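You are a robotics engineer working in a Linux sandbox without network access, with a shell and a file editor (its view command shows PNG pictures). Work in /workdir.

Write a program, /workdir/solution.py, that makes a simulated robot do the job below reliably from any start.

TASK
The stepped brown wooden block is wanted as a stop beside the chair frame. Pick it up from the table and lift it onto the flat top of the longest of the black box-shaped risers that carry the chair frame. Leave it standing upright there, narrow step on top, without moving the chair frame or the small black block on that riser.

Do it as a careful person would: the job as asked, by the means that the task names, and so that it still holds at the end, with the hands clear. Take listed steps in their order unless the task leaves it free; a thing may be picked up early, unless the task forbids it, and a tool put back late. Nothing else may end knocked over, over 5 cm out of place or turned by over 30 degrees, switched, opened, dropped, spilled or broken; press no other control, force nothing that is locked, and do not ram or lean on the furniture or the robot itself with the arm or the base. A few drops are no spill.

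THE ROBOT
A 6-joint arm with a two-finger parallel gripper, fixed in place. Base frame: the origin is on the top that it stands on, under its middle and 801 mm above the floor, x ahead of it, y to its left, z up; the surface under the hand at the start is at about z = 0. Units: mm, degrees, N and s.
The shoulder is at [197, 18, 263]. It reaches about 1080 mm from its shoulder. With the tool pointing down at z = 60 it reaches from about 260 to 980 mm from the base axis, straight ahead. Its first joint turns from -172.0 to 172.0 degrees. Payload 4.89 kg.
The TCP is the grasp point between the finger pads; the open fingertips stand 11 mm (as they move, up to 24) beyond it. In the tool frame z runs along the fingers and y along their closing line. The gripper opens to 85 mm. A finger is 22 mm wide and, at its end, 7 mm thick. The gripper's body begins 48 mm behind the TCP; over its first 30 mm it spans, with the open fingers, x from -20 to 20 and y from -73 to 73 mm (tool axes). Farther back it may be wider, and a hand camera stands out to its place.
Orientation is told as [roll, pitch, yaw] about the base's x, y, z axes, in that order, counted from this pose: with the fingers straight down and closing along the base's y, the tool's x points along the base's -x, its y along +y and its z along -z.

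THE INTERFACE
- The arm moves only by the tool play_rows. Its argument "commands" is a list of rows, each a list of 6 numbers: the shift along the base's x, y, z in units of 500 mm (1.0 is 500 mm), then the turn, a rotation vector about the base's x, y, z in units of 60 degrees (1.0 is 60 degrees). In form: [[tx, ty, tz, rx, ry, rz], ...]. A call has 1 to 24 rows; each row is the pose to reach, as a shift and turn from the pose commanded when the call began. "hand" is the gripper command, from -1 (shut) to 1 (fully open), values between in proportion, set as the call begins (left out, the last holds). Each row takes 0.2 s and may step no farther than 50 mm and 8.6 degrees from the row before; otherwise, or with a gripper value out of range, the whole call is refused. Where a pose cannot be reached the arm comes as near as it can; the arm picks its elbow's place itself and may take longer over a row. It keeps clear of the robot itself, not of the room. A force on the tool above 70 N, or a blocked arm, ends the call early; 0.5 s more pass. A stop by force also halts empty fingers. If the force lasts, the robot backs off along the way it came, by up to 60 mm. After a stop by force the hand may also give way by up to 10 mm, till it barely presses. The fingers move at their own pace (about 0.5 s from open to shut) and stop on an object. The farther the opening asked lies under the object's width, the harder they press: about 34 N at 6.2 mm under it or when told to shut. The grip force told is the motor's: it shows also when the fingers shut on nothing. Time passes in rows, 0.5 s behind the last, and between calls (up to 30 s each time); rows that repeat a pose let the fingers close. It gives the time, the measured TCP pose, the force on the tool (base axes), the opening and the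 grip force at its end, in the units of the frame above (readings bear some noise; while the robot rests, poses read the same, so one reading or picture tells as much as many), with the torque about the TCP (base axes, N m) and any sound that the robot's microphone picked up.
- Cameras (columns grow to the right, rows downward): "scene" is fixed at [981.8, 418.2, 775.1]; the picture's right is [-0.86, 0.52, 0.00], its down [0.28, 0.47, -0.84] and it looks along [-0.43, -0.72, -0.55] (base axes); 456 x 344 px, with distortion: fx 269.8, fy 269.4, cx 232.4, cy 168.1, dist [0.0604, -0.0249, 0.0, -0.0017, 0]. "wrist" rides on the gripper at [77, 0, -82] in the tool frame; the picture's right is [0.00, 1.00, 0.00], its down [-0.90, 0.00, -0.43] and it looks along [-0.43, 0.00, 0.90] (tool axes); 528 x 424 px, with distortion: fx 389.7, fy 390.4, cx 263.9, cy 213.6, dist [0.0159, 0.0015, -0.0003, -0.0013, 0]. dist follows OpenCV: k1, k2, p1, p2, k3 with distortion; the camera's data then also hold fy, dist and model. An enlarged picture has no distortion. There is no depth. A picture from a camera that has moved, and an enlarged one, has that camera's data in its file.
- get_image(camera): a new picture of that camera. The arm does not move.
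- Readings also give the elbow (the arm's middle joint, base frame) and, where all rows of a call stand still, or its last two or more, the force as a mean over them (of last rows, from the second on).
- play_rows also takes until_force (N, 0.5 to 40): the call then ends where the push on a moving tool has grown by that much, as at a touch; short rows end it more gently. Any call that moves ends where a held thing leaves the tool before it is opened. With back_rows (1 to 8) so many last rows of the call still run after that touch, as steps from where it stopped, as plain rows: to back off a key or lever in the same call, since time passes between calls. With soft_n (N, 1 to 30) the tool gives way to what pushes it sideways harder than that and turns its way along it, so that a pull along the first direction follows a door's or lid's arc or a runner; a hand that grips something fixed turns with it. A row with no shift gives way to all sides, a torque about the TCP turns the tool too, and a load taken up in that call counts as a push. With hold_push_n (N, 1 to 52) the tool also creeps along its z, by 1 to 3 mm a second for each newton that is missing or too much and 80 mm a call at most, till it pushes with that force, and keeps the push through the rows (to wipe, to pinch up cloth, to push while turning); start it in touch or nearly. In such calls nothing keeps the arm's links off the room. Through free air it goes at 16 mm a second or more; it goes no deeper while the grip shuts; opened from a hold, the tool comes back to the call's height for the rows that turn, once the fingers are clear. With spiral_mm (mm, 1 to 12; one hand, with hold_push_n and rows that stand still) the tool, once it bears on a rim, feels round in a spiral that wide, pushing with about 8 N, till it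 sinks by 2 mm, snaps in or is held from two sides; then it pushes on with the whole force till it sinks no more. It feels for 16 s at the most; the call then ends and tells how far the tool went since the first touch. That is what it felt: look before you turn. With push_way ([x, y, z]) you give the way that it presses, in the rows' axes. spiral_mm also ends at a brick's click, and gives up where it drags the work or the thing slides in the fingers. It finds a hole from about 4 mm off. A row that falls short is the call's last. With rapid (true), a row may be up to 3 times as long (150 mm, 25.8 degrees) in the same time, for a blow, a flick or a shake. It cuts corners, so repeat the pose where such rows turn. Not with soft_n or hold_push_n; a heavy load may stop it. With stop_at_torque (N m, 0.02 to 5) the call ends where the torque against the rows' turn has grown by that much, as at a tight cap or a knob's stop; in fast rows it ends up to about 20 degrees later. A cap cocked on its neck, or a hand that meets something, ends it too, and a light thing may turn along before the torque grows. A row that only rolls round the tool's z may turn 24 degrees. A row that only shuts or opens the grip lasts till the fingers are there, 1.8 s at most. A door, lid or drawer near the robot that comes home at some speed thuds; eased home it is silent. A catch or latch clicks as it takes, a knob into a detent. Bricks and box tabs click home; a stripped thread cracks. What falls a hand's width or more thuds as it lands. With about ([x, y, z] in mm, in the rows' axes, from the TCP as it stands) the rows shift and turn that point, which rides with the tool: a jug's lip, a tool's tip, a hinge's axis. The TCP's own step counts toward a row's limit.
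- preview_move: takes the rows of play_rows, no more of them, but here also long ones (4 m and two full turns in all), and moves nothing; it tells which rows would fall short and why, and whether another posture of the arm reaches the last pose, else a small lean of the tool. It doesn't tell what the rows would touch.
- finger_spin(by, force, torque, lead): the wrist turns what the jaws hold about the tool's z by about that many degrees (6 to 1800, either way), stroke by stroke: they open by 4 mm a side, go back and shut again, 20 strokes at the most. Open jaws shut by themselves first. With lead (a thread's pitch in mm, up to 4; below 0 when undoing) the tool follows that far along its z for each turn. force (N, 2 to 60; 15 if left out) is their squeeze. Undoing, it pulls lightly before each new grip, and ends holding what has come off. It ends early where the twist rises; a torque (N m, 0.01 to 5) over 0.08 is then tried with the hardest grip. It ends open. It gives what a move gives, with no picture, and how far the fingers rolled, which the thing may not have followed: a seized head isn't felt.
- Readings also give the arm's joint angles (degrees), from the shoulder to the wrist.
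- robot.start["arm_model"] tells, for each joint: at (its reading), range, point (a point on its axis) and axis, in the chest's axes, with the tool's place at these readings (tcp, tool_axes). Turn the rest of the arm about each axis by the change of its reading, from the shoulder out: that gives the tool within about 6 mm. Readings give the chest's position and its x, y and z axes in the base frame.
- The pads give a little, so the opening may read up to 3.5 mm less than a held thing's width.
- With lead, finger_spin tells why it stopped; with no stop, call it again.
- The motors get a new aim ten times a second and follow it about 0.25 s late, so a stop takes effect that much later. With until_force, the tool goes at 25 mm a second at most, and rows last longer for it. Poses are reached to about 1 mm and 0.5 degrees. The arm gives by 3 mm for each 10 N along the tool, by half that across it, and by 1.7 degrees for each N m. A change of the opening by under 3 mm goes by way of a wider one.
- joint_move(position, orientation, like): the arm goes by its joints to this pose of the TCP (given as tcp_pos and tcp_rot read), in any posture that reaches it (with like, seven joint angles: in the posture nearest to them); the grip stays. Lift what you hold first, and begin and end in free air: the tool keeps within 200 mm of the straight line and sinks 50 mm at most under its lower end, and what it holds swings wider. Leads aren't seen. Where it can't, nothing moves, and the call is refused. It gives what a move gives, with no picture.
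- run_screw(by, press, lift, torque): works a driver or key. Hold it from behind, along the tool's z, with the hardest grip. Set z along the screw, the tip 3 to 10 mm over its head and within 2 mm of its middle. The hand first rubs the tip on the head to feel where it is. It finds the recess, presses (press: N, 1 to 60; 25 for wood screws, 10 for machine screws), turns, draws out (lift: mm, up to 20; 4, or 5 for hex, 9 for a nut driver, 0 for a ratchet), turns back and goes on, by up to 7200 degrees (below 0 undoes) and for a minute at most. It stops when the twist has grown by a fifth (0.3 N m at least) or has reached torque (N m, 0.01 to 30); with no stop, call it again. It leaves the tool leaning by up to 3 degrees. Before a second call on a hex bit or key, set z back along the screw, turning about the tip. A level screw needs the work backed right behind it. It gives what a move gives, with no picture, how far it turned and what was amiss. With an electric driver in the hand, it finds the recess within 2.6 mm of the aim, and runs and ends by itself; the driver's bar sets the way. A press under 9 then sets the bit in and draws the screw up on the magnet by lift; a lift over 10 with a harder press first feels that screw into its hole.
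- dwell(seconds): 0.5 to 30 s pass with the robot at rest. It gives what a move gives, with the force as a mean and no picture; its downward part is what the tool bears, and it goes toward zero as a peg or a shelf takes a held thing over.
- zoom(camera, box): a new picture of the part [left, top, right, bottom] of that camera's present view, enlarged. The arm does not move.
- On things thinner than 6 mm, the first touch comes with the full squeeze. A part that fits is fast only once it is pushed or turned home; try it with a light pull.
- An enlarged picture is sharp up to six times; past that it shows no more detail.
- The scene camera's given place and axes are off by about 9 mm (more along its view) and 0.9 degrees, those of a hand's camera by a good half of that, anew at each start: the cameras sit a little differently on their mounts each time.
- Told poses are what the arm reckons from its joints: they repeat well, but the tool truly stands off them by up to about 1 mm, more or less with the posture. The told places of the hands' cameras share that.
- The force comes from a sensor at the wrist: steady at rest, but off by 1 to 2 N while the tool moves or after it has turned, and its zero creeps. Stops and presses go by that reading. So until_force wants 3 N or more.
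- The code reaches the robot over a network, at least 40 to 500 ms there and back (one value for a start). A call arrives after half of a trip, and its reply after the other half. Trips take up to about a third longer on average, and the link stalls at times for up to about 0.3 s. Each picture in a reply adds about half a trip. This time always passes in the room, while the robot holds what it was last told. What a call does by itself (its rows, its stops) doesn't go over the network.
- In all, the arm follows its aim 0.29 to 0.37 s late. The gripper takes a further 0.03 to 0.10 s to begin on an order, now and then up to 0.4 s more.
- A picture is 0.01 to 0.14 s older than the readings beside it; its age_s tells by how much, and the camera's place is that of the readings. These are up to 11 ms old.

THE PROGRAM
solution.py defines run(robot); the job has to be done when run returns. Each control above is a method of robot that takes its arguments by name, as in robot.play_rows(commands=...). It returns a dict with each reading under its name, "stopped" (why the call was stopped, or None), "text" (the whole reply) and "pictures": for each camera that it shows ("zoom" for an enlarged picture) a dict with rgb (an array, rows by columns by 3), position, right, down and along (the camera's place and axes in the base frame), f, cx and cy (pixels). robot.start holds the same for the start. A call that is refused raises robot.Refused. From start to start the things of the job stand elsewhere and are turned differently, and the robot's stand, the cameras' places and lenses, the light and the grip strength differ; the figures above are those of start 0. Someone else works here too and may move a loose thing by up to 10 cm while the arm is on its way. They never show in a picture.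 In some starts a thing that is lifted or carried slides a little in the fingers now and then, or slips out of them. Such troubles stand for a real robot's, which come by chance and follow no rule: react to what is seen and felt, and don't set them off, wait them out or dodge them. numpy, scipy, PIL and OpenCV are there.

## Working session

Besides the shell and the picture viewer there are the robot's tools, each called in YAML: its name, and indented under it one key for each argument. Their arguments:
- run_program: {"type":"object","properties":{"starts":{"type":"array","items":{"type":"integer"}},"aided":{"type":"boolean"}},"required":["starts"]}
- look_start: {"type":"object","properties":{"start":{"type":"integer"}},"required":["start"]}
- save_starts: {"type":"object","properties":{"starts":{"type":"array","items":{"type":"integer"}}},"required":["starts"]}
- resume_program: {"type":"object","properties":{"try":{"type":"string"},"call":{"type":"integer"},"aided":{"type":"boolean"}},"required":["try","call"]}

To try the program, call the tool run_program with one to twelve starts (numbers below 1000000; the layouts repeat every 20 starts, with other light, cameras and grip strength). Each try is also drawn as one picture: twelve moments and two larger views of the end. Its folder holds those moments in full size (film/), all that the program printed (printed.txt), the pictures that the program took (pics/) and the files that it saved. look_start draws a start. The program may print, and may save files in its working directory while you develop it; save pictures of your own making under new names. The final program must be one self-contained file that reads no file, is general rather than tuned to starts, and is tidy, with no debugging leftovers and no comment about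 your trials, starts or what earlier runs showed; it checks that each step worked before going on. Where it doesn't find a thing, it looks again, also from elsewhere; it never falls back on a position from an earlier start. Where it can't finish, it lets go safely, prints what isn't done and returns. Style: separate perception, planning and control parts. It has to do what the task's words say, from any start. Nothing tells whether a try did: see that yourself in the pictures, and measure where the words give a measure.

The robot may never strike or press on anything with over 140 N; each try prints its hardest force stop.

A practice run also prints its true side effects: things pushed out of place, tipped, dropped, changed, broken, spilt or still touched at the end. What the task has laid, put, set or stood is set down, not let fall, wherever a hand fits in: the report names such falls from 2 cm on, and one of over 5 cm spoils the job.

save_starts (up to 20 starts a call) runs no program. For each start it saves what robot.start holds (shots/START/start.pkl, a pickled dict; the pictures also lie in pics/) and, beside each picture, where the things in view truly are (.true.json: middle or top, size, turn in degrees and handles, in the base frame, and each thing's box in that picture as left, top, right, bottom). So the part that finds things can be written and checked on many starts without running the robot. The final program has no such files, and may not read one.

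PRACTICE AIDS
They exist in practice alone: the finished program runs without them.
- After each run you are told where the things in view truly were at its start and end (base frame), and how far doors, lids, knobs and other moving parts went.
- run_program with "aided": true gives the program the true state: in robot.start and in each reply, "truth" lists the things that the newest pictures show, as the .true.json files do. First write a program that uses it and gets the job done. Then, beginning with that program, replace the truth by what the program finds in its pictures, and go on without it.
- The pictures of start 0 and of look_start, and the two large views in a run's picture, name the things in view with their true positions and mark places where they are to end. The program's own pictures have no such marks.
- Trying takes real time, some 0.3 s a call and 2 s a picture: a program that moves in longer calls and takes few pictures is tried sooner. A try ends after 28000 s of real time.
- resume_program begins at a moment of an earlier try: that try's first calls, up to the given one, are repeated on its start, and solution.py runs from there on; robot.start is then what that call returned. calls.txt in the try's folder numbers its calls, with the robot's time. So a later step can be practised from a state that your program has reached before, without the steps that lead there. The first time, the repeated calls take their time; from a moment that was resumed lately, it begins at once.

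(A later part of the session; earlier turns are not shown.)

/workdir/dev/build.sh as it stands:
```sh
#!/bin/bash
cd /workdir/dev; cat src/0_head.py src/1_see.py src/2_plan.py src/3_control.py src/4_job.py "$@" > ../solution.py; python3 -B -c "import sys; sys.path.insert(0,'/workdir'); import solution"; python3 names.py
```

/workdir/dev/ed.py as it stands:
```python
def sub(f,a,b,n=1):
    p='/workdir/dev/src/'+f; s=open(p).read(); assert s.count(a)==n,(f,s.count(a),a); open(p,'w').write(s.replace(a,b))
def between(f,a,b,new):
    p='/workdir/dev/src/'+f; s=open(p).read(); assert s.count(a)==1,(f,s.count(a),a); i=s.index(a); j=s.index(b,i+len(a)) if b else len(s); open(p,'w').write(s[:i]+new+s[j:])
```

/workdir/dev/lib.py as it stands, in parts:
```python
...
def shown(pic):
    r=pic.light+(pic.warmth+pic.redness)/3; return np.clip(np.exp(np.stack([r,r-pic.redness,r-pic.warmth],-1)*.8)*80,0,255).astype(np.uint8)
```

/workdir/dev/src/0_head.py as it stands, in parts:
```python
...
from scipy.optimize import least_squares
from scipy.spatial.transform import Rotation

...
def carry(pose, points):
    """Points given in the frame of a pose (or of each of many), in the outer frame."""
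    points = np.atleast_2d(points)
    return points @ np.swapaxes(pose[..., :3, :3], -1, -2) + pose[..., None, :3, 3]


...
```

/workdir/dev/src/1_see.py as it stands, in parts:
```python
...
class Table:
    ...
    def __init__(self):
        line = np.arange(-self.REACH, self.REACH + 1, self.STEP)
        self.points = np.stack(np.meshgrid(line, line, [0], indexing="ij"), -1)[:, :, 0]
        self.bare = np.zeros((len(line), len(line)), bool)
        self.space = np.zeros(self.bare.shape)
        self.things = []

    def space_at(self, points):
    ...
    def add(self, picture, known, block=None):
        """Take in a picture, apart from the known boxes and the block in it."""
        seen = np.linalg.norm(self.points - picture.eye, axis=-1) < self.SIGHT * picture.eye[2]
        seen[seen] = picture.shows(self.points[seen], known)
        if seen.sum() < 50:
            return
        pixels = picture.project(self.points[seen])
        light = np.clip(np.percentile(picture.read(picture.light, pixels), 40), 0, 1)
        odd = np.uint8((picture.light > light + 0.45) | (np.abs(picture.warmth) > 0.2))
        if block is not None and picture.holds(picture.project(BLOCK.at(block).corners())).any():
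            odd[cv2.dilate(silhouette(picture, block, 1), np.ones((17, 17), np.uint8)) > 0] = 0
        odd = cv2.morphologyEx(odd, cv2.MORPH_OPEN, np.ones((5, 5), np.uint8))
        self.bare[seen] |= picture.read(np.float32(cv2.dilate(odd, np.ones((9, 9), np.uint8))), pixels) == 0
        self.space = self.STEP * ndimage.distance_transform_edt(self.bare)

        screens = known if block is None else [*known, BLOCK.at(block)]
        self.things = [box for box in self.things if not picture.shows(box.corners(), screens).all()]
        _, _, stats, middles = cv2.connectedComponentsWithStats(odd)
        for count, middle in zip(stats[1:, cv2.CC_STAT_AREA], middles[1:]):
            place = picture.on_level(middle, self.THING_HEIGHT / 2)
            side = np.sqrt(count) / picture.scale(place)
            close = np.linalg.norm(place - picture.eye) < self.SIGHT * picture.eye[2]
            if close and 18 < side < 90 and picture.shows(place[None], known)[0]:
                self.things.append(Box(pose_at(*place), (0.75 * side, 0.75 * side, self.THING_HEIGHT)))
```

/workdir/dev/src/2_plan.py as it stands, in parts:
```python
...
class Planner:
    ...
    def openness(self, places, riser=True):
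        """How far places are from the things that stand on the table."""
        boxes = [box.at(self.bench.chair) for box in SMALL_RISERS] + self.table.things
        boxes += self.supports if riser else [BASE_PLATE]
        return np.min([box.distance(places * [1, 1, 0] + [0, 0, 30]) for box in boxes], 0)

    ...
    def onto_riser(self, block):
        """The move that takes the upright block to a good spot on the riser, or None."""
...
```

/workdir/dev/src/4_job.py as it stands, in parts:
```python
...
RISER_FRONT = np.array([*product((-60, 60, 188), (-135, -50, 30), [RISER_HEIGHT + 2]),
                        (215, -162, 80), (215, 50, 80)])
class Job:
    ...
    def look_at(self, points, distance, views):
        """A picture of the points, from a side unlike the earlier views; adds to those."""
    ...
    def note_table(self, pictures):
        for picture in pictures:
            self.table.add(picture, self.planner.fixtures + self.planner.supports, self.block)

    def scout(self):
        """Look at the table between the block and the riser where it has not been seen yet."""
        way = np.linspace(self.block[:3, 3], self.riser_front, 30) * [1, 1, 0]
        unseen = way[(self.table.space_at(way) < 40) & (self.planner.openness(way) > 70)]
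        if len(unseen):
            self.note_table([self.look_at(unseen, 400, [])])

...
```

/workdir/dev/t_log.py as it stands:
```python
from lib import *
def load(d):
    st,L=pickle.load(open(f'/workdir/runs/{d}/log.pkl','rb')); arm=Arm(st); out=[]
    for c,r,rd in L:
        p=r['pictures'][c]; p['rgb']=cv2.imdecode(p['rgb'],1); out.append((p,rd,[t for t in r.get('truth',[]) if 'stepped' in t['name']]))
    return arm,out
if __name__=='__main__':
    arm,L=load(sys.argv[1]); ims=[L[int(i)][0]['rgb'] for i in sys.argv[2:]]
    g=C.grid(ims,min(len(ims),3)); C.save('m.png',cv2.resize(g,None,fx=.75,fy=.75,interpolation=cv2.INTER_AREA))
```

```bash
cd /workdir/dev; cat src/3_control.py src/4_job.py debug_tail.py
```

```text
# ======================================================================================
# Control
# ======================================================================================

class Hand:
    """Moves the tool, works the fingers and keeps the newest readings."""

    CALL_LIMIT = 1500

    def __init__(self, robot, arm):
        self.robot = robot
        self.arm = arm
        self.reading = robot.start
        self.calls = 0

    @property
    def pose(self):
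        roll, pitch, yaw = self.reading["tcp_rot"]
        return pose_at(*self.reading["tcp_pos"], yaw, pitch, roll) @ TOOL_DOWN

    @property
    def joints(self):
        return np.array(self.reading["joint angles"], float)[self.arm.moving]

    @property
    def gap(self):
        return self.reading["finger_gap"]

    def call(self, name, **arguments):
        self.calls += 1
        if self.calls == self.CALL_LIMIT:
            raise GiveUp("too many steps were needed")
        try:
            return getattr(self.robot, name)(**arguments)
        except self.robot.Refused as refusal:
            raise Setback(f"the robot refused a call: {refusal}") from refusal

    def play(self, poses, **options):
        """Run through the poses in one call. Tells why it was stopped, or None."""
        steps = [difference(self.pose, pose) for pose in poses]
        rows = [np.r_[shift / 500, turn / 60].tolist() for shift, turn in steps]
        self.reading = self.call("play_rows", commands=rows, **options)
        return self.reading["stopped"]

    def follow(self, path, pace):
        """Go on through the poses at `pace` mm a row, easing in and out."""
        path = [self.pose, *path]
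        steps = [difference(a, b) for a, b in zip(path, path[1:])]
        rows = np.cumsum([0] + [max(np.linalg.norm(shift) / pace, np.linalg.norm(turn) / 6, 1e-6)
                                for shift, turn in steps])
        calls = int(np.ceil(rows[-1] / 21))
        strides = np.r_[0.5, np.ones(int(np.ceil(rows[-1] / calls)) - 1), 0.5]
        for call in range(calls):
            marks = (call + np.cumsum(strides) / strides.sum()) * rows[-1] / calls
            places = np.interp(marks, rows, np.arange(len(path))) - 1e-6
            poses = [blend(path[int(place)], path[int(place) + 1], place % 1) for place in places]
            stopped = self.play(poses)
            if stopped or not is_near(self.pose, poses[-1], 8, 3):
                raise Setback(stopped or "the arm fell short")

    def slide(self, goal, pace=20, **options):
        """A short straight move. Tells why it was stopped, or None."""
        shift, turn = difference(self.pose, goal)
        count = int(np.clip(np.ceil(max(np.linalg.norm(shift) / pace, np.linalg.norm(turn) / 6)), 1, 24))
        return self.play([blend(self.pose, goal, (row + 1) / count) for row in range(count)], **options)

    def touch_down(self, depth):
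        """Go down gently by so much at most. Tells if something stopped the hand."""
        for _ in range(int(np.ceil(depth / 90))):
            if self.slide(raised(self.pose, -min(depth, 90)), pace=4, until_force=4):
                return True
            depth -= 90
        return False

    def set_opening(self, gap):
        self.play([self.pose] * 3, hand=float(2 * gap / FULL_OPENING - 1))


# ======================================================================================
# The job
# ======================================================================================

# The part of the riser in front of the chair frame, which the hand's camera has to see.
RISER_FRONT = np.array([*product((-60, 60, 188), (-135, -50, 30), [RISER_HEIGHT + 2]),
                        (215, -162, 80), (215, 50, 80)])


class Job:
    """Survey the bench, find the block, stand it up if need be, and take it to the riser."""

    ATTEMPTS = 60

    def __init__(self, robot):
        self.arm = Arm(robot.start)
        self.hand = Hand(robot, self.arm)
        self.table = Table()
        self.planner = Planner(self.arm, self.table)
        self.mount = Mount()
        self.block = None   # where the block was last known to be
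        self.grip = None    # how it is held, while it is held

    def do(self):
        self.survey()
        set_down = False
        for _ in range(self.ATTEMPTS):
            try:
                self.locate_block()
                in_place = is_in_place(self.block, self.planner.bench)
                move = None if in_place and set_down else self.next_move(in_place)
                if move is None and in_place:
                    return
                set_down = False
                if move is None:
                    self.draw_out()
                else:
                    self.move_block(move)
                    set_down = True
            except Setback as setback:
                print(f"Setback: {setback}.")
                self.free_hand()
        raise GiveUp("it did not work in many attempts")

    def next_move(self, in_place):
        """To the riser if the block is upright and can go there, else a step toward that."""
        if rest_of(self.block) == "upright":
            self.scout()
            move = self.planner.onto_riser(self.block)
            if move or in_place:
                return move
        return self.planner.turn_over(self.block)

    # ---- Looking ----

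    def picture(self, camera="wrist"):
        parts = self.arm.spheres(self.hand.joints, tool_spheres(self.hand.gap))
        robot = np.vstack([middles[0] for middles, _ in parts]), np.hstack([radii for _, radii in parts])
        picture = Picture(self.hand.call("get_image", camera=camera)["pictures"][camera], robot)
        if camera == "wrist":
            picture.pose = picture.told @ self.mount.offset
        return picture

    def look_at(self, points, distance, views):
        """A picture of the points, from a side unlike the earlier views; adds to those."""
        for _ in range(3):
            view = self.planner.view(self.hand.joints, points, distance, self.obstacles(), views)
            if view is None:
                break
            views.append(view)
            try:
                self.travel(view)
            except Setback as setback:
                print(f"Setback: {setback}.")
                continue
            if self.hand.gap < FULL_OPENING - 4:
                self.hand.set_opening(FULL_OPENING)
            return self.picture()
        raise Setback("there is no place to look from")

    def survey(self):
        """Find the chair frame from afar, then measure the riser and what is on it from close."""
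        views = []
        for _ in range(4):
            score, chair = find_chair(self.picture("scene"))[0]
            try:
                if score < 0.42:
                    self.hand.slide(raised(self.hand.pose, 50))
                    raise Setback("the chair frame is not plain to see")
                self.measure_bench(chair, views)
                return
            except Setback as setback:
                print(f"Setback: {setback}.")
        raise GiveUp("the long riser was not found")

    def measure_bench(self, chair, views):
        seen = []
        for _ in range(4):
            riser = chair @ RISER_UNDER_CHAIR
            self.planner.furnish(Bench(chair, riser, None), doubt=10 if seen else 25)
            picture = self.look_at(carry(riser, RISER_FRONT), 380, views)
            score, riser = find_riser(picture, chair)
            if score < 0.55:
                continue
            seen = [(other, pose) for other, pose in seen if is_near(pose, riser, 35, 5)] + [(picture, riser)]
            chair = levelled(riser) @ inverse(RISER_UNDER_CHAIR)
            if len(seen) > 1:
                pictures, seeming = map(list, zip(*seen))
                self.mount = Mount()
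                riser = self.mount.learn(RISER_OUTLINE, levelled(riser), pictures, seeming, chair_bars(chair))
                seen = [(other, riser) for other in pictures]
                seat = find_seat(pictures, riser)
                black_block = find_black_block(pictures, riser, seat.pose)
                if seat.score > 0.35 and black_block.score > 0.35:
                    self.planner.furnish(Bench(seat.pose, riser, black_block.pose))
                    self.note_table(pictures)
                    return
        raise Setback("the riser could not be measured")

    def note_table(self, pictures):
        for picture in pictures:
            self.table.add(picture, self.planner.fixtures + self.planner.supports, self.block)

    def scout(self):
        """Look at the table between the block and the riser where it has not been seen yet."""
        way = np.linspace(self.block[:3, 3], self.riser_front, 30) * [1, 1, 0]
        unseen = way[(self.table.space_at(way) < 40) & (self.planner.openness(way) > 70)]
        if len(unseen):
            self.note_table([self.look_at(unseen, 400, [])])

    @property
    def riser_front(self):
        return carry(self.planner.bench.riser, RISER_FRONT.mean(0))[0]

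    def places_to_search(self):
        if self.block is not None:
            yield self.block[:3, 3]
        for _, patch in brown_patches(self.picture("scene"))[:3]:
            yield patch[:3, 3]
        yield self.riser_front
        for distance, heading in product((400, 700), (0, -35, 35, -70, 70)):
            yield carry(pose_at(yaw=heading), [distance, 0, 30])[0]

    def locate_block(self):
        """Find the block, however it rests, and what stands around it."""
        for place in self.places_to_search():
            self.block = pose_at(*place)
            try:
                if self.measure_block():
                    return
            except Setback as setback:
                print(f"Setback: {setback}.")
        raise GiveUp("the wooden block was not found")

    def measure_block(self):
        """Look for the block near self.block till two views agree on it. Tells if they do."""
        views, earlier = [], None
        for _ in range(5):
            points = self.block[:3, 3] + CORNER_SIGNS * [50, 50, 15]
            picture = self.look_at(points, 250, views)
            del views[:-1]
            found = [sighting for sighting in find_block(picture, self.planner.supports) if sighting.score > 0.3]
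            if not found and earlier is None:
                return False
            if not found:
                earlier = None
                continue
            self.block = found[0].pose
            if earlier is not None and self.agree([earlier[0], picture], earlier[1][:3] + found[:3]):
                return True
            earlier = picture, found
        return False

    def agree(self, pictures, sightings):
        """Take the sighting that both pictures bear out, if there is one."""
        rivals = []
        for _, pose in distinct(sightings, 20):
            seeming = [seeming_block(picture, pose, self.planner.supports) for picture in pictures]
            scores = [score for score, _ in seeming]
            rivals.append((np.mean(scores) + min(scores), pose, [pose for _, pose in seeming]))
        score, pose, seeming = max(rivals, key=lambda rival: rival[0])
        if score < 1.1:
            return False
        if len(self.mount.things) < 3:
            pose = self.mount.learn(BLOCK_OUTLINE, pose, pictures, seeming, self.planner.supports)
        self.block = settle_block(pictures, pose, self.planner.supports).pose
        self.note_table(pictures)
        return True

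    def block_is_there(self):
        score, block = seeming_block(self.picture(), self.block, self.planner.supports)
        shift, turn = difference(self.block, block)
        return score > 0.35 and np.linalg.norm(shift[:2]) < 8 and np.linalg.norm(turn) < 7

    def check_hold(self):
        """See that the block is still well held. If it has slid a little, note how."""
        if abs(self.hand.gap - grip_width(self.grip)) > 3:
            raise Setback("the block slipped from its grip")
        score, block = find_held_block(self.picture(), self.hand.pose, self.grip)
        if score < 0.45:
            raise Setback("the block is not seen in its grip")
        grip = in_plane(inverse(block) @ self.hand.pose, self.grip)
        if not is_near(grip, self.grip, 5, 4):
            self.grip = grip

    # ---- Moving ----

    def obstacles(self):
        return [] if self.block is None else [BLOCK.at(self.block)]

    def travel(self, goal):
        """Take the empty hand to a pose."""
        joints, reached = self.arm.solve(goal)
        hand = tool_spheres(self.hand.gap)
        path = self.planner.route(self.hand.joints, joints[0], hand, self.obstacles()) if reached[0] else None
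        if path is None:
            raise Setback("there is no free way for the arm")
        self.hand.follow([*path[1:-1], goal], pace=35)

    def move_block(self, move):
        """Pick the block up, carry it leg by leg with an eye on its hold, and set it down."""
        print(f"The block rests {rest_of(self.block)}; it is to go {rest_of(move.target)} "
              f"to {move.target[:3, 3].round().tolist()}.")
        self.grasp(move.grip)
        for leg in move.legs:
            if not is_near(self.grip, move.grip, 16, 12):
                raise Setback("the block has slid in the fingers and needs a new grip")
            self.hand.follow(leg[1:] @ self.grip, pace=32)
            self.check_hold()
        self.set_down(move.target)

    def grasp(self, grip):
        """Take hold of the block, having seen that it is still in its place."""
        tool = self.block @ grip
        self.travel(backed_off(tool))
        self.hand.set_opening(grip_opening(grip))
        if not self.block_is_there():
            raise Setback("the block is no longer where it was seen")
        if not self.hand.slide(tool, until_force=8) and self.block_is_there():
            self.hand.set_opening(0)
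            if abs(self.hand.gap - grip_width(grip)) < 3:
                self.grip = grip
                return
            self.hand.set_opening(grip_opening(grip))
        self.hand.slide(backed_off(tool))
        raise Setback("the block did not come between the fingers")

    def set_down(self, target):
        """Lower the block to a pose till the surface bears it, let go and draw back."""
        for _ in range(3):
            height = max(underside(self.hand.pose @ inverse(self.grip)) - underside(target), 8)
            self.hand.slide(raised(target @ self.grip, height))
            touched = self.hand.touch_down(height + 10)
            self.check_hold()
            if touched and is_near(self.hand.pose @ inverse(self.grip), target, 8, 7):
                self.let_go()
                return
        raise Setback("the block did not come to rest on the surface")

    def let_go(self):
        self.block = self.hand.pose @ inverse(self.grip)
        self.hand.set_opening(grip_opening(self.grip))
        self.grip = None
        self.hand.slide(self.planner.way_out(self.hand.pose, self.hand.gap))

    def draw_out(self):
        """Lay the fingertips on the block and draw it to where there is more room."""
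        plan = self.planner.draw_out(self.block)
        if plan is None:
            raise GiveUp(f"the block rests {rest_of(self.block)} where the hand cannot get at it")
        start, end = plan
        print("There is no room to grasp the block; drawing it out.")
        self.hand.set_opening(0)
        self.travel(raised(start, 50))
        if self.hand.touch_down(65):
            level = raised(end, self.hand.pose[2, 3] - end[2, 3])
            self.hand.play([self.hand.pose] * 4 + [blend(self.hand.pose, level, row / 12) for row in range(1, 13)],
                           hold_push_n=12, push_way=[0, 0, -1])
        self.hand.slide(raised(self.hand.pose, start[2, 3] + 50 - self.hand.pose[2, 3]))

    def free_hand(self):
        """After a setback, put down whatever is still held; else note where it may have fallen."""
        if self.grip is None:
            return
        self.hand.set_opening(0)
        place = self.hand.pose[:3, 3]
        floor = max([0] + [box.top for box in self.planner.supports if box.distance(place * [1, 1, 0]) <= 0])
        if self.hand.gap > 8:
            self.hand.touch_down(place[2] - floor - 15)
        self.let_go()
        self.block = pose_at(*place[:2], floor + 30)


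def run(robot):
    job = Job(robot)
    try:
        job.do()
        print("Done: the block stands upright on the long riser, beside the chair frame.")
    except (GiveUp, Setback) as trouble:
        print(f"Not done: the block is not stood on the long riser, because {trouble}.")
        try:
            job.free_hand()
        except Setback as setback:
            print(f"The hand could not be freed: {setback}.")


# ---- development logging (not part of the final file) ----
import pickle as _pk, time as _time, traceback as _tb
_LOG, _TXT = [], []
def _fmt(v):
    if isinstance(v, Sighting): return f"<{v.score:.2f} {_fmt(v.pose)}>"
    if isinstance(v, Move): return f"Move(grip {_fmt(v.grip)} target {_fmt(v.target)})"
    if isinstance(v, list) and v and isinstance(v[0], np.ndarray) and v[0].ndim == 3: return " > ".join(str(l[-1][:3,3].round().astype(int).tolist()) for l in v)
    if isinstance(v, Box): return f"Box{v.pose[:3,3].round().tolist()}/{2*v.half[0]:.0f}"
    if isinstance(v, np.ndarray) and v.shape == (4, 4): return f"{v[:3,3].round(1).tolist()} x{v[:3,0].round(2).tolist()} up{v[2,:3].round(2).tolist()}"
    if isinstance(v, (list, tuple)): return "[" + ", ".join(_fmt(x) for x in v[:3]) + f"]#{len(v)}"
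    if isinstance(v, (float, np.floating)): return f"{v:.2f}"
    return str(v)[:60]
def _wrap(owner, name):
    f = owner[name] if isinstance(owner, dict) else getattr(owner, name)
    def g(*a, **k):
        t = _time.time(); r = f(*a, **k); _TXT.append(f"{name} {_time.time()-t:.1f}s {_fmt(r)}"); return r
    owner.__setitem__(name, g) if isinstance(owner, dict) else setattr(owner, name, g)
for _n in "find_chair find_riser find_seat find_black_block find_block find_held_block seeming_block".split(): _wrap(globals(), _n)
for _o, _n in [(Mount, "learn"), (Planner, "onto_riser"), (Planner, "carry_route"), (Planner, "draw_out"), (Planner, "turn_over"), (Job, "agree"), (Job, "block_is_there")]: _wrap(_o, _n)
_add = Table.add
def _added(self, *a): _add(self, *a); _TXT.append("things " + " ".join(map(_fmt, self.things)))
Table.add = _added
_call = Hand.call
def _logged(self, name, **a):
    r = _call(self, name, **a)
    if name == "get_image":
        _LOG.append((a["camera"], r, {k: v for k, v in self.reading.items() if k != "pictures"})); _TXT.append(f"#{self.calls} picture {len(_LOG)-1} {a['camera']} " + " ".join(f"TRUE {t['centre']} yaw {t['yaw']} tilt {t['tilt']}" for t in r.get("truth", []) if "stepped" in t["name"]))
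    else:
        _TXT.append(f"#{self.calls} t={r['clock']} rows={len(a.get('commands', []))} { {k: round(v, 2) for k, v in a.items() if k != 'commands'} } pos={r['tcp_pos']} q={[round(v) for v in r['joint angles']]} gap={r['finger_gap']} F={r.get('wrist_force')} {(r['stopped'] or '')[:50]} {r.get('sound', '')}")
    return r
Hand.call = _logged
_run, _print = run, print
def print(*a): _TXT.append("PRINT " + " ".join(map(str, a))); _say(" ".join(map(str, a)))
_SAID = []
def _say(t):
    for k, v in {"left the tool": "left", "slipped from": "slipped", "not seen in": "unseen", "needs a new grip": "regrip", "no longer where": "moved", "Done:": "DONE"}.items():
        if k in t: t = v
    if "it is to go" in t: t = "[" + t.split("rests ")[1].split(";")[0].split()[-1] + ">" + ("riser" if "197" in t[-9:] else t.split("to go ")[1].split(" to ")[0].split()[-1]) + "]"
    _SAID.append(t[:110].replace("Setback: ", ""))
def run(robot):
    try: _run(robot)
    except Exception: _print(_tb.format_exc()[-400:])
    _print(" ".join(_SAID))
    open("log.txt", "w").write("\n".join(_TXT) + "\n")
    for _c, _r, _ in _LOG: _r["pictures"][_c]["rgb"] = cv2.imencode(".png", _r["pictures"][_c]["rgb"])[1]
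    _pk.dump(({k: v for k, v in robot.start.items() if k != "pictures"}, _LOG), open("log.pkl", "wb"))
```

```bash
cd /workdir/dev; cat sim.py; cat ed.py; cat t_table.py; cat tr.py
```

```text
"""Offline stand-in: kinematic arm, ray-cast boxes. usage: sim.py start [event ...]"""
import sys,os,time,pickle,traceback
os.environ['OMP_NUM_THREADS']=os.environ['OPENBLAS_NUM_THREADS']='1'
import builtins
for _f in ('src/0_head','src/1_see','src/2_plan','src/3_control','src/4_job','debug_tail'): exec(compile(open(f'/workdir/dev/{_f}.py').read(),_f,'exec'))
import common as C
cv2.setNumThreads(1)
class Sim:
    class Refused(Exception): pass
    def __init__(s,n,block=None,drop=None,move=None,slide=None):
        s.start=C.start(n); r=C.room(n); W=s.W=pose_at(r[0],r[1],yaw=np.degrees(r[2])); s.arm=Arm(s.start)
        s.bench=Bench(W@pose_at(-146,367,yaw=11),W@pose_at(-16,362),W@pose_at(-42,272,yaw=14))
        t=C.truth(n%20)['stepped wooden block']; s.block=pose_at(*t['centre'],yaw=t['yaw']) if block is None else W@block
        s.drop,s.move,s.slide=drop,move,slide
        h=Hand(s,s.arm); s.pose,s.q,s.gap,s.grip,s.clock=h.pose,h.joints,85.,None,0; s.moved=False
        s.spacer=Box(W@pose_at(500,-150,25),(20,40,50)); s.board=Box(W@pose_at(259,690,21),(426,380,43))
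        s.solid=[RISER.at(s.bench.riser),BLACK_BLOCK.at(s.bench.black_block),*chair_bars(s.bench.chair),*[b.at(s.bench.chair) for b in SMALL_RISERS],s.spacer,s.board,BASE_PLATE]
        s.cols=[(26,26,26),(22,22,22)]+[(190,165,120)]*4+[(25,25,25)]*8+[(170,175,150),(225,178,130),(40,40,40)]
        s.rng=np.random.default_rng(n); s.off=nudge(s.rng.normal(size=6)*[2.5,2.5,3.5,.3,.3,.3]); s.worst={}
    def note(s,k,v): s.worst[k]=min(s.worst.get(k,999),round(float(v)))
    def reading(s,stopped=None):
        e=Rotation.from_matrix((s.pose@TOOL_DOWN)[:3,:3]).as_euler('xyz',degrees=True); q=np.zeros(7); q[s.arm.moving]=s.q
        return {'stopped':stopped,'clock':round(s.clock,1),'tcp_pos':s.pose[:3,3].round(1).tolist(),'tcp_rot':e.round(1).tolist(),'joint angles':q.round(1).tolist(),'finger_gap':round(s.gap,1),'wrist_force':[0,0,0]}
    def block_points(s,b): return np.vstack([carry(b@sl.pose,np.array(list(product(np.linspace(-1,1,5),(-1,1),(-1,0,1))))*sl.half) for sl in BLOCK_SLABS])
    def play_rows(s,commands,hand=None,until_force=None,hold_push_n=None,push_way=None):
        rows=np.array(commands); d=np.diff(np.vstack([np.zeros(6),rows]),axis=0)
        if len(rows)>24 or np.linalg.norm(d[:,:3],axis=1).max()>.1001 or np.linalg.norm(d[:,3:],axis=1).max()*60>8.6: raise s.Refused('too long')
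        s.moved=True; s.clock+=.2*len(rows)+1
        if hand is not None:
            want=(hand+1)*42.5; g=inverse(s.block)@s.pose; w=grip_width(g)
            between=BLOCK.distance(carry(g,[0,0,8]))[0]<3 and s.gap>=w-1
            if want<w and between:
                if s.grip is None:
                    k=np.abs(g[:3,1]).argmax(); ax=np.eye(3)[k]*np.sign(g[k,1]); g[:3,:3]=Rotation.align_vectors([ax],[g[:3,1]])[0].as_matrix()@g[:3,:3]; g[k,3]=0
                    s.grip=g; s.block=s.pose@inverse(g); s.carried=0
                s.gap=w+.6
            else:
                if s.grip is not None:
                    r=RESTS[rest_of(s.block)]; b=levelled(s.block@inverse(r))@r; b[:2,3]=s.block[:2,3]; b[2,3]+=160*(s.block[2,3]>150); s.note('-fall',b[2,3]-s.block[2,3]); s.note('-tip',-np.linalg.norm(difference(b,s.block)[1])); s.block=b
                s.grip=None; s.gap=want
        p0=s.pose.copy(); prev=np.zeros(6)
        for i,row in enumerate(rows):
            for f in np.linspace(0,1,5)[1:] if until_force else (.5,1):
                r=prev+(row-prev)*f; p=p0.copy(); p[:3,:3]=Rotation.from_rotvec(r[3:]*60,degrees=True).as_matrix()@p0[:3,:3]; p[:3,3]+=r[:3]*500
                if not r.any(): continue
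                q=s.arm.solve(p,s.q)[0][0]
                if not is_near(s.arm.forward(q)[0][0],p,3,1) or abs(q[5])>175 or q[2]>158: s.note('short',0); return s.reading()
                if s.grip is not None:
                    b=p@inverse(s.grip); P=s.block_points(b); room=min(P[:,2].min(),*[x.distance(P).min() for x in s.solid]); P=s.block_points(s.block); before=min(P[:,2].min(),*[x.distance(P).min() for x in s.solid])
                    if room<-.5 and room<before-.01:
                        if not until_force: s.note('RAM',room)
                        return s.reading('force')
                    s.block=b; s.carried+=np.linalg.norm(p[:3,3]-s.pose[:3,3])
                if s.grip is None and s.gap<2 and BLOCK.at(s.block).distance(carry(p,[0,0,24]))[0]<(3 if hold_push_n else 0):
                    if until_force: return s.reading('force')
                    if hold_push_n: s.block=pose_at(*(p-s.pose)[:2,3])@s.block
                s.pose,s.q=p,q
                parts=s.arm.spheres(q,tool_spheres(s.gap))[1:]; M=np.vstack([m[0] for m,_ in parts]); R=np.hstack([r for _,r in parts])
                s.note('room',min((x.distance(M)-R).min() for x in s.solid[1:])); s.note('riser',(s.solid[0].distance(M)-R).min())
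                if s.grip is None: s.note('block',(BLOCK.at(s.block).distance(M)-R).min())
                if s.grip is not None and s.drop and s.carried>s.drop[0]:
                    s.block=s.W@s.drop[1]; s.drop=s.grip=None; s.gap=0; return s.reading('the held thing left the tool')
                if s.grip is not None and s.slide and s.carried>s.slide[0]: s.grip=s.grip@inverse(s.slide[1]); s.slide=None
            prev=row
        if s.move is not None and s.gap>80 and np.linalg.norm(s.pose[:3,3]-s.block[:3,3])<110: s.block=pose_at(*s.move[:2])@s.block@pose_at(yaw=s.move[2]); s.move=None
        return s.reading()
    def get_image(s,camera):
        p=dict(s.start['pictures'][camera]); T=np.eye(4); T[:3]=np.column_stack([p[k] for k in ('right','down','along','position')])
        if camera=='scene' and not s.moved: return {'pictures':{camera:p}}
        if camera=='wrist':
            T=s.pose@inverse(Hand(s,s.arm).pose)@T
            for k,c in zip(('right','down','along','position'),T[:3].T): p[k]=c.copy()
            T=T@s.off
        h,w=p['rgb'].shape[:2]; p['dist']=[0]*5; f=np.array([p['f'],p.get('fy',p['f'])]); c=np.array([p['cx'],p['cy']])
        u,v=np.meshgrid(np.arange(w),np.arange(h)); D=np.float32(np.stack([(u-c[0])/f[0],(v-c[1])/f[1],u*0+1],-1)@T[:3,:3].T); e=T[:3,3]
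        depth=np.where(D[...,2]<0,-e[2]/np.minimum(D[...,2],-1e-6),1e9); im=np.zeros((h,w,3),np.float32)+58; im[depth>2500]=170
        things=list(zip(s.solid,s.cols))+[(b.at(s.block),(150,113,84)) for b in BLOCK_SLABS]+[(Box(s.pose@pose_at(0,k*(s.gap/2+4),24-13*(s.gap/85)**2.3-30),(22,8,60)),(50,50,50)) for k in (-1,1)]
        for b,col in things:
            L=(b.corners()-e)@T[:3,:3]
            if (L[:,2]<1).all(): continue
            if (L[:,2]<1).any(): win=np.s_[:,:]
            else: U=c+f*L[:,:2]/L[:,2:]; a=np.clip(U.min(0),0,9999).astype(int); z=np.clip(U.max(0)+2,0,9999).astype(int); win=np.s_[a[1]:z[1],a[0]:z[0]]
            o=b.local(e); d=D[win]@b.pose[:3,:3]+1e-9; t1,t2=(-b.half-o)/d,(b.half-o)/d; lo=np.minimum(t1,t2); tin=lo.max(-1)
            hit=(tin<np.maximum(t1,t2).min(-1))&(tin>0)&(tin<depth[win]); shade=.72+.33*np.sign(o)*(np.array([.35,.2,.9])@b.pose[:3,:3])
            depth[win][hit]=tin[hit]; im[win][hit]=shade[lo.argmax(-1)[hit],None]*col*(1-.3*(col[0]==150)*(np.sort(b.half-np.abs(o+d[hit]*tin[hit,None]),1)[:,1:2]<.7))
        p['rgb']=np.uint8(np.clip(cv2.GaussianBlur(im,(0,0),.7)+s.rng.normal(size=im.shape)*1.2,0,255))
        b=s.block; return {'pictures':{camera:p},'truth':[{'name':'stepped','centre':b[:3,3].round().tolist(),'yaw':rest_of(b),'tilt':0}]}
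def trial(n,tag='',**k):
    global _print
    s=Sim(n,**k); del _TXT[:]; del _LOG[:]; del _SAID[:]; out=_SAID; t=time.time()
    try: _run(s)
    except Exception: out.append(traceback.format_exc()[-700:])
    open(f'/tmp/sim_{n}{tag}.txt','w').write('\n'.join(_TXT)); r=inverse(s.W)@s.block
    builtins.print(n,tag,'OK' if is_in_place(s.block,s.bench) and s.grip is None else 'FAIL',r[:3,3].round().tolist(),s.worst,'%.0fs'%(time.time()-t),' '.join(out),flush=True); return s
if __name__=='__main__':
    for n in sys.argv[1:]: trial(int(n))
def sub(f,a,b,n=1):
    p='/workdir/dev/src/'+f; s=open(p).read(); assert s.count(a)==n,(f,s.count(a),a); open(p,'w').write(s.replace(a,b))
def between(f,a,b,new):
    p='/workdir/dev/src/'+f; s=open(p).read(); assert s.count(a)==1,(f,s.count(a),a); i=s.index(a); j=s.index(b,i+len(a)) if b else len(s); open(p,'w').write(s[:i]+new+s[j:])
from t_log import *
from t_spot import bench_of
ims=[]
for d in sys.argv[1:]:
    s=int(d.split('start')[1]); arm,L=load(d); T=Table(); pl=Planner(arm,T); pl.furnish(bench_of(s)); out=[]
    W=[x for x in L if x[0]['rgb'].shape[0]>400 and x[1]['finger_gap']>80]
    for k,(p,rd,tr) in enumerate(W[:4]+W[-2:]):
        pic=mkpic(arm,p,rd); t=tr[0]; T.add(pic,pl.fixtures+pl.supports,pose_at(*t['centre'],yaw=t['yaw']) if k>1 else None)
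        if k in (3,5): print(d,k,[(carry(inverse(roomW(s)),b.pose[:3,3])[0,:2].round().tolist(),round(2*b.half[0])) for b in T.things])
        if k==3:
            im=np.repeat(np.uint8(T.bare*120)[...,None],3,2); blk=pose_at(*t['centre'],yaw=t['yaw'])
            for b in pl.supports+T.things: im[b.distance(T.points+[0,0,10])<5]=(200,60,60)
            m=pl.onto_riser(blk)
            for l in m.legs:
                for P in l[:,:3,3]: im[int(round((P[0]+1000)/10)),int(round((P[1]+1000)/10))]=(0,255,0) if P[2]<70 else (255,255,0) if P[2]<130 else (255,255,255)
            ims.append(cv2.resize(im[70:190,20:170],None,fx=2.5,fy=2.5,interpolation=0))
C.save('m.png',C.grid(ims,3))
import sys,re
# compact trace of the holding phases
L=open(f'/workdir/runs/{sys.argv[1]}/log.txt').read().split('\n'); a,b=map(int,sys.argv[2:4]) if len(sys.argv)>2 else (0,999)
held=False; n=0; out=''
for l in L:
    m=re.match(r'#(\d+) t=([\d.]+) rows=(\d+) (\{.*?\}) pos=(\[.*?\]) q=\S.*gap=([\d.]+) F=(\[.*?\]) (.*)',l)
    if m:
        n=int(m.group(1)); 
        if "'hand': -1.0" in l: held=True
        if held and a<=n<=b: out+='\n#%d t%.0f r%s %s%s g%s %s'%(n,float(m.group(2)),m.group(3),m.group(4).replace("'",'').replace('{}',''),[round(x) for x in eval(m.group(5))],m.group(6),m.group(8)[11:40].strip())
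        if "'hand'" in l and "-1.0" not in m.group(4) or float(m.group(6))<1: held=False
    elif a<=n<=b:
        if held and 'TRUE' in l: out+=' T'+l.split('TRUE')[1].replace('.0','')
        if l.startswith('find_held'): out+=' seen'+re.sub(r'\.\d(?=[,\]])','',l.split('<')[1].split(' x')[0])
        if l.startswith('block_has_slid') and 'True' in l: out+=' SLID'
        if l.startswith('PRINT'): out+='\n  '+l[6:60]
print(out.replace(', ',','))
```

```bash
cd /workdir/dev; cat > /tmp/e1.py <<'EOF'
import sys; sys.path.insert(0,'/workdir/dev')
from ed import *
sub('1_see.py','''        self.bare = np.zeros((len(line), len(line)), bool)
        self.space = np.zeros(self.bare.shape)
        self.things = []
''','''        self.seen = np.zeros((len(line), len(line)), bool)
        self.bare = self.seen.copy()
        self.space = np.zeros(self.bare.shape)
        self.things = []

    def unseen_near(self, places, reach):
        """The points of the table within reach of the places that no picture has shown."""
        points = self.points[~self.seen]
        return points[KDTree(places[:, :2]).query(points[:, :2])[0] < reach]
''')
sub('1_see.py','''        self.bare[seen] |= picture''','''        self.seen |= seen
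        self.bare[seen] |= picture''')
sub('0_head.py','from scipy.spatial.transform','from scipy.spatial import KDTree\nfrom scipy.spatial.transform')
between('4_job.py','    def scout(self):','    def places_to_search','''    def scout(self, move):
        """Look at the table along a move's way where it has not been seen. Tells if there was need."""
        unseen = self.table.unseen_near(np.concatenate(move.legs)[:, :3, 3], 80)
        unseen = unseen[self.planner.openness(unseen) > 30]
        if len(unseen) < 40 or len(self.scouted) >= 4:
            return False
        self.scouted.append(move)
        self.note_table([self.look_at(unseen[::len(unseen) // 30], 420, [])])
        return True

''')
sub('4_job.py','''        yield self.riser_front
''','''        yield carry(self.planner.bench.riser, RISER_FRONT.mean(0))[0]
''')
sub('4_job.py','''            self.scout()
            move = self.planner.onto_riser(self.block)
''','''            move = self.planner.onto_riser(self.block)
            while move and self.scout(move):
                move = self.planner.onto_riser(self.block)
''')
sub('4_job.py','''        if len(unseen) < 40 or len(self.scouted) >= 4:
            return False
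        self.scouted.append(move)
''','''        if len(unseen) < 40 or self.scouts_left == 0:
            return False
        self.scouts_left -= 1
''')
sub('4_job.py','''        self.grip = None    # how it is held, while it is held
''','''        self.grip = None    # how it is held, while it is held
        self.scouts_left = 4
''')
EOF
python3 /tmp/e1.py && ./build.sh debug_tail.py && (python3 sim.py 2 5 & python3 sim.py 3 9; wait); grep -h -e carry_route -e picture /tmp/sim_2.txt /tmp/sim_3.txt | cut -c1-220
```

```text
3  OK [57.0, 302.0, 197.0] {'room': 40, 'riser': 18, 'block': 7, '-fall': 0, '-tip': 0} 32s [upright>riser] DONE
2  OK [50.0, 315.0, 197.0] {'room': 25, 'riser': 35, 'block': 6, '-fall': 0, '-tip': 0} 32s [upright>riser] DONE
9  OK [57.0, 304.0, 197.0] {'room': 41, 'riser': 18, 'block': 7, '-fall': 0, '-tip': 0} 35s [upright>riser] DONE
5  OK [50.0, 314.0, 197.0] {'room': 58, 'riser': 35, 'block': 7, '-fall': 0, '-tip': 0} 35s [upright>riser] DONE
#1 picture 0 scene 
#4 picture 1 wrist TRUE [406.0, -178.0, 37.0] yaw upright tilt 0
#6 picture 2 wrist TRUE [406.0, -178.0, 37.0] yaw upright tilt 0
#7 picture 3 scene TRUE [406.0, -178.0, 37.0] yaw upright tilt 0
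#10 picture 4 wrist TRUE [406.0, -178.0, 37.0] yaw upright tilt 0
#12 picture 5 wrist TRUE [406.0, -178.0, 37.0] yaw upright tilt 0
carry_route 0.9s [406, -177, 62] > [279, 15, 62] > [277, 20, 112] > [263, 266, 112] > [262, 269, 222] > [50, 315, 222]
#15 picture 6 wrist TRUE [406.0, -178.0, 37.0] yaw upright tilt 0
carry_route 0.9s [406, -177, 62] > [266, 286, 62] > [262, 288, 222] > [50, 315, 222]
#19 picture 7 wrist TRUE [406.0, -178.0, 37.0] yaw upright tilt 0
#21 picture 8 wrist TRUE [406.0, -178.0, 37.0] yaw upright tilt 0
#24 picture 9 wrist TRUE [407.0, -177.0, 62.0] yaw upright tilt 0
#26 picture 10 wrist TRUE [267.0, 286.0, 62.0] yaw upright tilt 0
#28 picture 11 wrist TRUE [262.0, 288.0, 222.0] yaw upright tilt 0
#30 picture 12 wrist TRUE [50.0, 315.0, 222.0] yaw upright tilt 0
#33 picture 13 wrist TRUE [50.0, 315.0, 197.0] yaw upright tilt 0
#39 picture 14 wrist TRUE [50.0, 315.0, 197.0] yaw upright tilt 0
#41 picture 15 wrist TRUE [50.0, 315.0, 197.0] yaw upright tilt 0
#1 picture 0 scene 
#3 picture 1 wrist TRUE [605.0, 109.0, 37.0] yaw upright tilt 0
#5 picture 2 wrist TRUE [605.0, 109.0, 37.0] yaw upright tilt 0
#6 picture 3 scene TRUE [605.0, 109.0, 37.0] yaw upright tilt 0
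#8 picture 4 wrist TRUE [605.0, 109.0, 37.0] yaw upright tilt 0
#10 picture 5 wrist TRUE [605.0, 109.0, 37.0] yaw upright tilt 0
carry_route 0.8s [605, 109, 62] > [554, -44, 62] > [552, -49, 112] > [425, -290, 112] > [422, -294, 222] > [313, -456, 222]
#12 picture 6 wrist TRUE [605.0, 109.0, 37.0] yaw upright tilt 0
carry_route 0.8s [605, 109, 62] > [440, -300, 62] > [434, -307, 222] > [313, -456, 222]
#15 picture 7 wrist TRUE [605.0, 109.0, 37.0] yaw upright tilt 0
#17 picture 8 wrist TRUE [605.0, 109.0, 37.0] yaw upright tilt 0
#20 picture 9 wrist TRUE [605.0, 109.0, 62.0] yaw upright tilt 0
#22 picture 10 wrist TRUE [439.0, -300.0, 62.0] yaw upright tilt 0
#24 picture 11 wrist TRUE [434.0, -307.0, 222.0] yaw upright tilt 0
#26 picture 12 wrist TRUE [312.0, -456.0, 222.0] yaw upright tilt 0
#29 picture 13 wrist TRUE [312.0, -456.0, 197.0] yaw upright tilt 0
#34 picture 14 wrist TRUE [312.0, -456.0, 197.0] yaw upright tilt 0
#36 picture 15 wrist TRUE [312.0, -456.0, 197.0] yaw upright tilt 0
```

run_program:
  starts: [4,8,2,3]
  aided: true

```text
start 4: the program ran to its end; ended at 105 s after 51 calls; force stops 0; side effects: none; picture: runs/015_start4/film.png
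truly, at the start (base frame, mm): stepped wooden block middle [498.0, 42.0, 37.0], turned 25.0 degrees; long riser top top [382.0, -523.0, 159.0], turned 135.0 degrees; chair frame middle [409.0, -646.0, 366.0], turned 146.0 degrees; long stop block middle [403.0, -505.0, 178.0], turned 149.0 degrees; long riser block middle [321.0, -550.0, 80.0], turned 135.0 degrees
truly, at the end (base frame, mm): stepped wooden block middle [312.0, -457.0, 197.0], turned 15.0 degrees; long riser top top [382.0, -523.0, 159.0], turned 135.0 degrees; chair frame middle [409.0, -646.0, 366.0], turned 146.0 degrees; long stop block middle [403.0, -505.0, 178.0], turned 149.0 degrees; long riser block middle [321.0, -550.0, 80.0], turned 135.0 degrees
[upright>riser] regrip [upright>riser] DONE

start 8: the program ran to its end; ended at 109 s after 40 calls; force stops 0; side effects: none; picture: runs/015_start8/film.png
truly, at the start (base frame, mm): stepped wooden block middle [354.0, -209.0, 37.0], turned 59.0 degrees; long riser top top [-40.0, 300.0, 159.0], turned 0.0 degrees; chair frame middle [-146.0, 367.0, 366.0], turned 11.0 degrees; long stop block middle [-42.0, 272.0, 178.0], turned 14.0 degrees; long spacer block middle [500.0, -150.0, 25.0], turned 0.0 degrees
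truly, at the end (base frame, mm): stepped wooden block middle [50.0, 315.0, 197.0], turned -3.0 degrees; long riser top top [-40.0, 300.0, 159.0], turned 0.0 degrees; chair frame middle [-146.0, 367.0, 366.0], turned 11.0 degrees; long stop block middle [-42.0, 272.0, 178.0], turned 14.0 degrees; long riser block middle [-16.0, 362.0, 80.0], turned 0.0 degrees
[upright>riser] DONE

start 2: the program ran to its end; ended at 102 s after 41 calls; force stops 0; side effects: none; picture: runs/015_start2/film.png
truly, at the start (base frame, mm): stepped wooden block middle [406.0, -178.0, 37.0], turned 149.0 degrees; long riser top top [-40.0, 300.0, 159.0], turned 0.0 degrees; chair frame middle [-146.0, 367.0, 366.0], turned 11.0 degrees; long stop block middle [-42.0, 272.0, 178.0], turned 14.0 degrees; long spacer block middle [500.0, -150.0, 25.0], turned 0.0 degrees
truly, at the end (base frame, mm): stepped wooden block middle [47.0, 313.0, 197.0], turned -177.0 degrees; long riser top top [-40.0, 300.0, 159.0], turned 0.0 degrees; chair frame middle [-146.0, 367.0, 366.0], turned 11.0 degrees; long stop block middle [-42.0, 272.0, 178.0], turned 14.0 degrees; long riser block middle [-16.0, 362.0, 80.0], turned 0.0 degrees
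[upright>riser] DONE

start 3: the program ran to its end; ended at 88 s after 36 calls; force stops 0; side effects: none; picture: runs/015_start3/film.png
truly, at the start (base frame, mm): stepped wooden block middle [605.0, 109.0, 37.0], turned 49.0 degrees; chair frame middle [409.0, -646.0, 366.0], turned 146.0 degrees; long stop block middle [403.0, -505.0, 178.0], turned 149.0 degrees
truly, at the end (base frame, mm): stepped wooden block middle [318.0, -461.0, 197.0], turned 5.0 degrees; long riser top top [382.0, -523.0, 159.0], turned 135.0 degrees; chair frame middle [409.0, -646.0, 366.0], turned 146.0 degrees; long stop block middle [403.0, -505.0, 178.0], turned 149.0 degrees; long riser block middle [321.0, -550.0, 80.0], turned 135.0 degrees
[upright>riser] DONE
```

View /workdir/runs/015_start4/film.png

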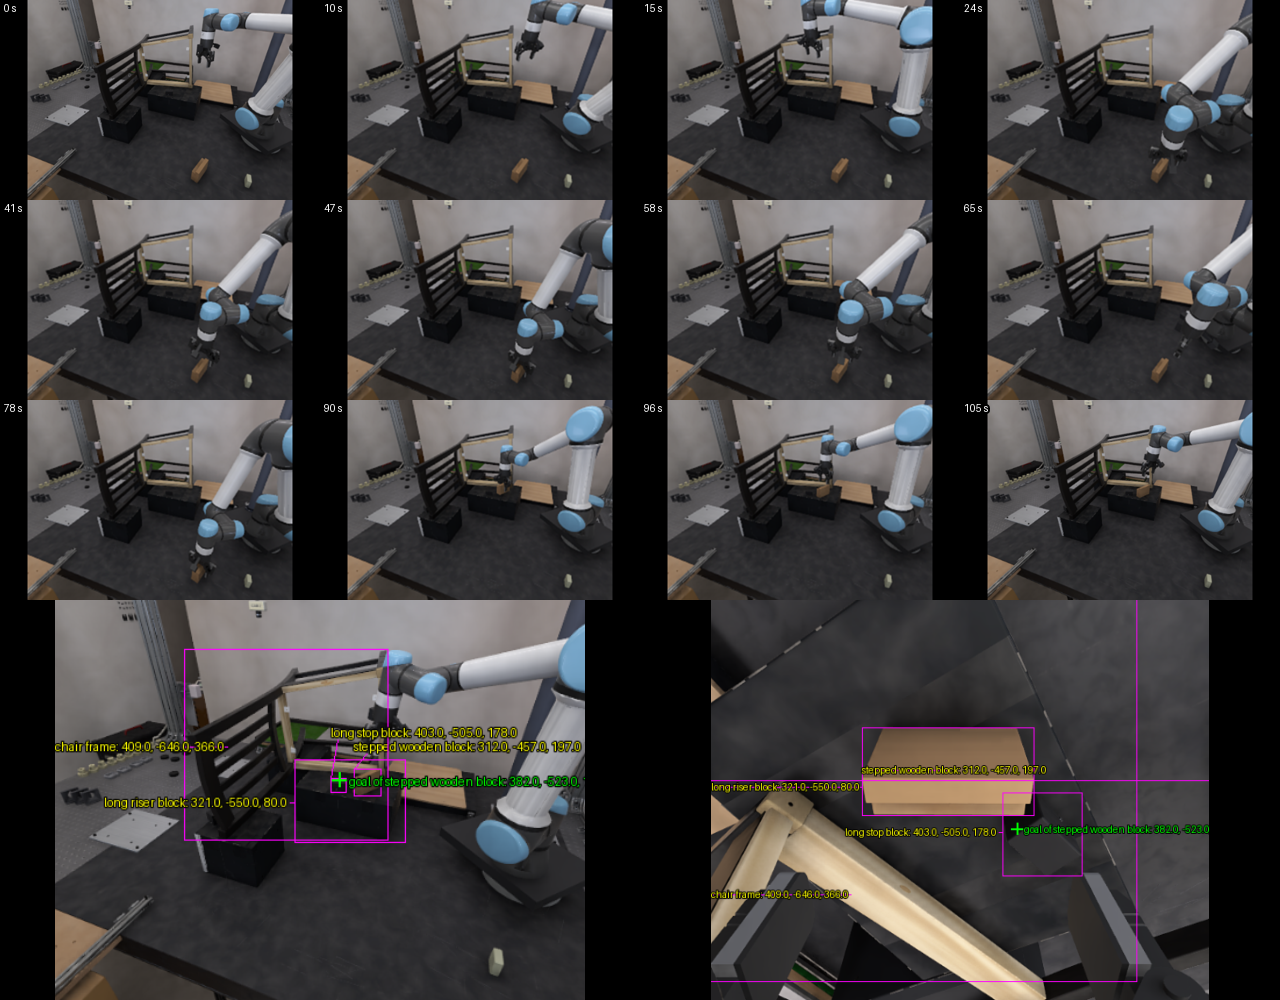

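```bash
cd /workdir; python3 dev/tr.py 015_start4; python3 dev/tr.py 015_start8
```

```text
  The block rests upright; it is to go upright to [312.0
#16 t49 r3 {hand: -1.0}[499,42,38] g36.8 
#17 t50 r2 [498,42,61] g36.0  T [497,43,37] yaw 26 tilt 1 seen0.58 [491,40,51]
  Setback: the block has slid in the fingers and needs a
#19 t51 r3 {hand: -1.0}[498,42,61] g36.0 
#20 t52 r12 {until_force: 4}[498,42,61] g36.0 row 2: the force on the tool
#21 t54 r3 {hand: 0.46}[498,42,61] g62.3 
  The block rests upright; it is to go upright to [312.0
#33 t79 r3 {hand: -1.0}[497,43,37] g37.1 
#34 t80 r2 [498,43,61] g37.1  T [498,43,61] yaw 25 tilt 2 seen0.91 [498,43,61]
#36 t84 r12 [426,-289,63] g37.1  T [426,-289,62] yaw 20 tilt 2 seen0.96 [426,-289,62]
#38 t86 r6 [424,-293,222] g37.1  T [424,-293,222] yaw 20 tilt 2 seen0.95 [424,-292,221]
#40 t89 r8 [311,-459,222] g37.1  T [311,-459,222] yaw 15 tilt 2 seen0.97 [311,-458,222]
#42 t90 r1 [312,-458,222] g37.1 
#43 t92 r9 {until_force: 4}[312,-457,198] g37.1 row 9: the force on the tool T [312,-458,198] yaw 15 tilt 1 seen0.97 [312,-456,198]
#45 t94 r3 {hand: 0.46}[312,-457,198] g62.3 
  Done: the block stands upright on the long riser,besi

  The block rests upright; it is to go upright to [47.0,
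#21 t72 r3 {hand: -1.0}[360,-200,53] g37.6 
#22 t73 r2 [360,-200,77] g37.6  T [354,-209,62] yaw 56 tilt 3 seen1.01 [353,-208,64]
#24 t78 r17 [277,279,78] g37.6  T [267,277,62] yaw 6 tilt 2 seen1.02 [267,277,64]
#26 t81 r6 [272,281,237] g37.6  T [261,280,222] yaw 6 tilt 2 seen1.02 [260,280,224]
#28 t84 r8 [60,313,238] g37.3  T [49,314,223] yaw -3 tilt 3 seen1.02 [49,314,225]
#30 t86 r1 [60,313,237] g37.3 
#31 t89 r9 {until_force: 4}[60,314,213] g37.3 row 9: the force on the tool T [49,315,198] yaw -3 tilt 2 seen1.02 [49,314,200]
#33 t91 r3 {hand: 0.46}[60,314,213] g61.7 
  Done: the block stands upright on the long riser,besi
```

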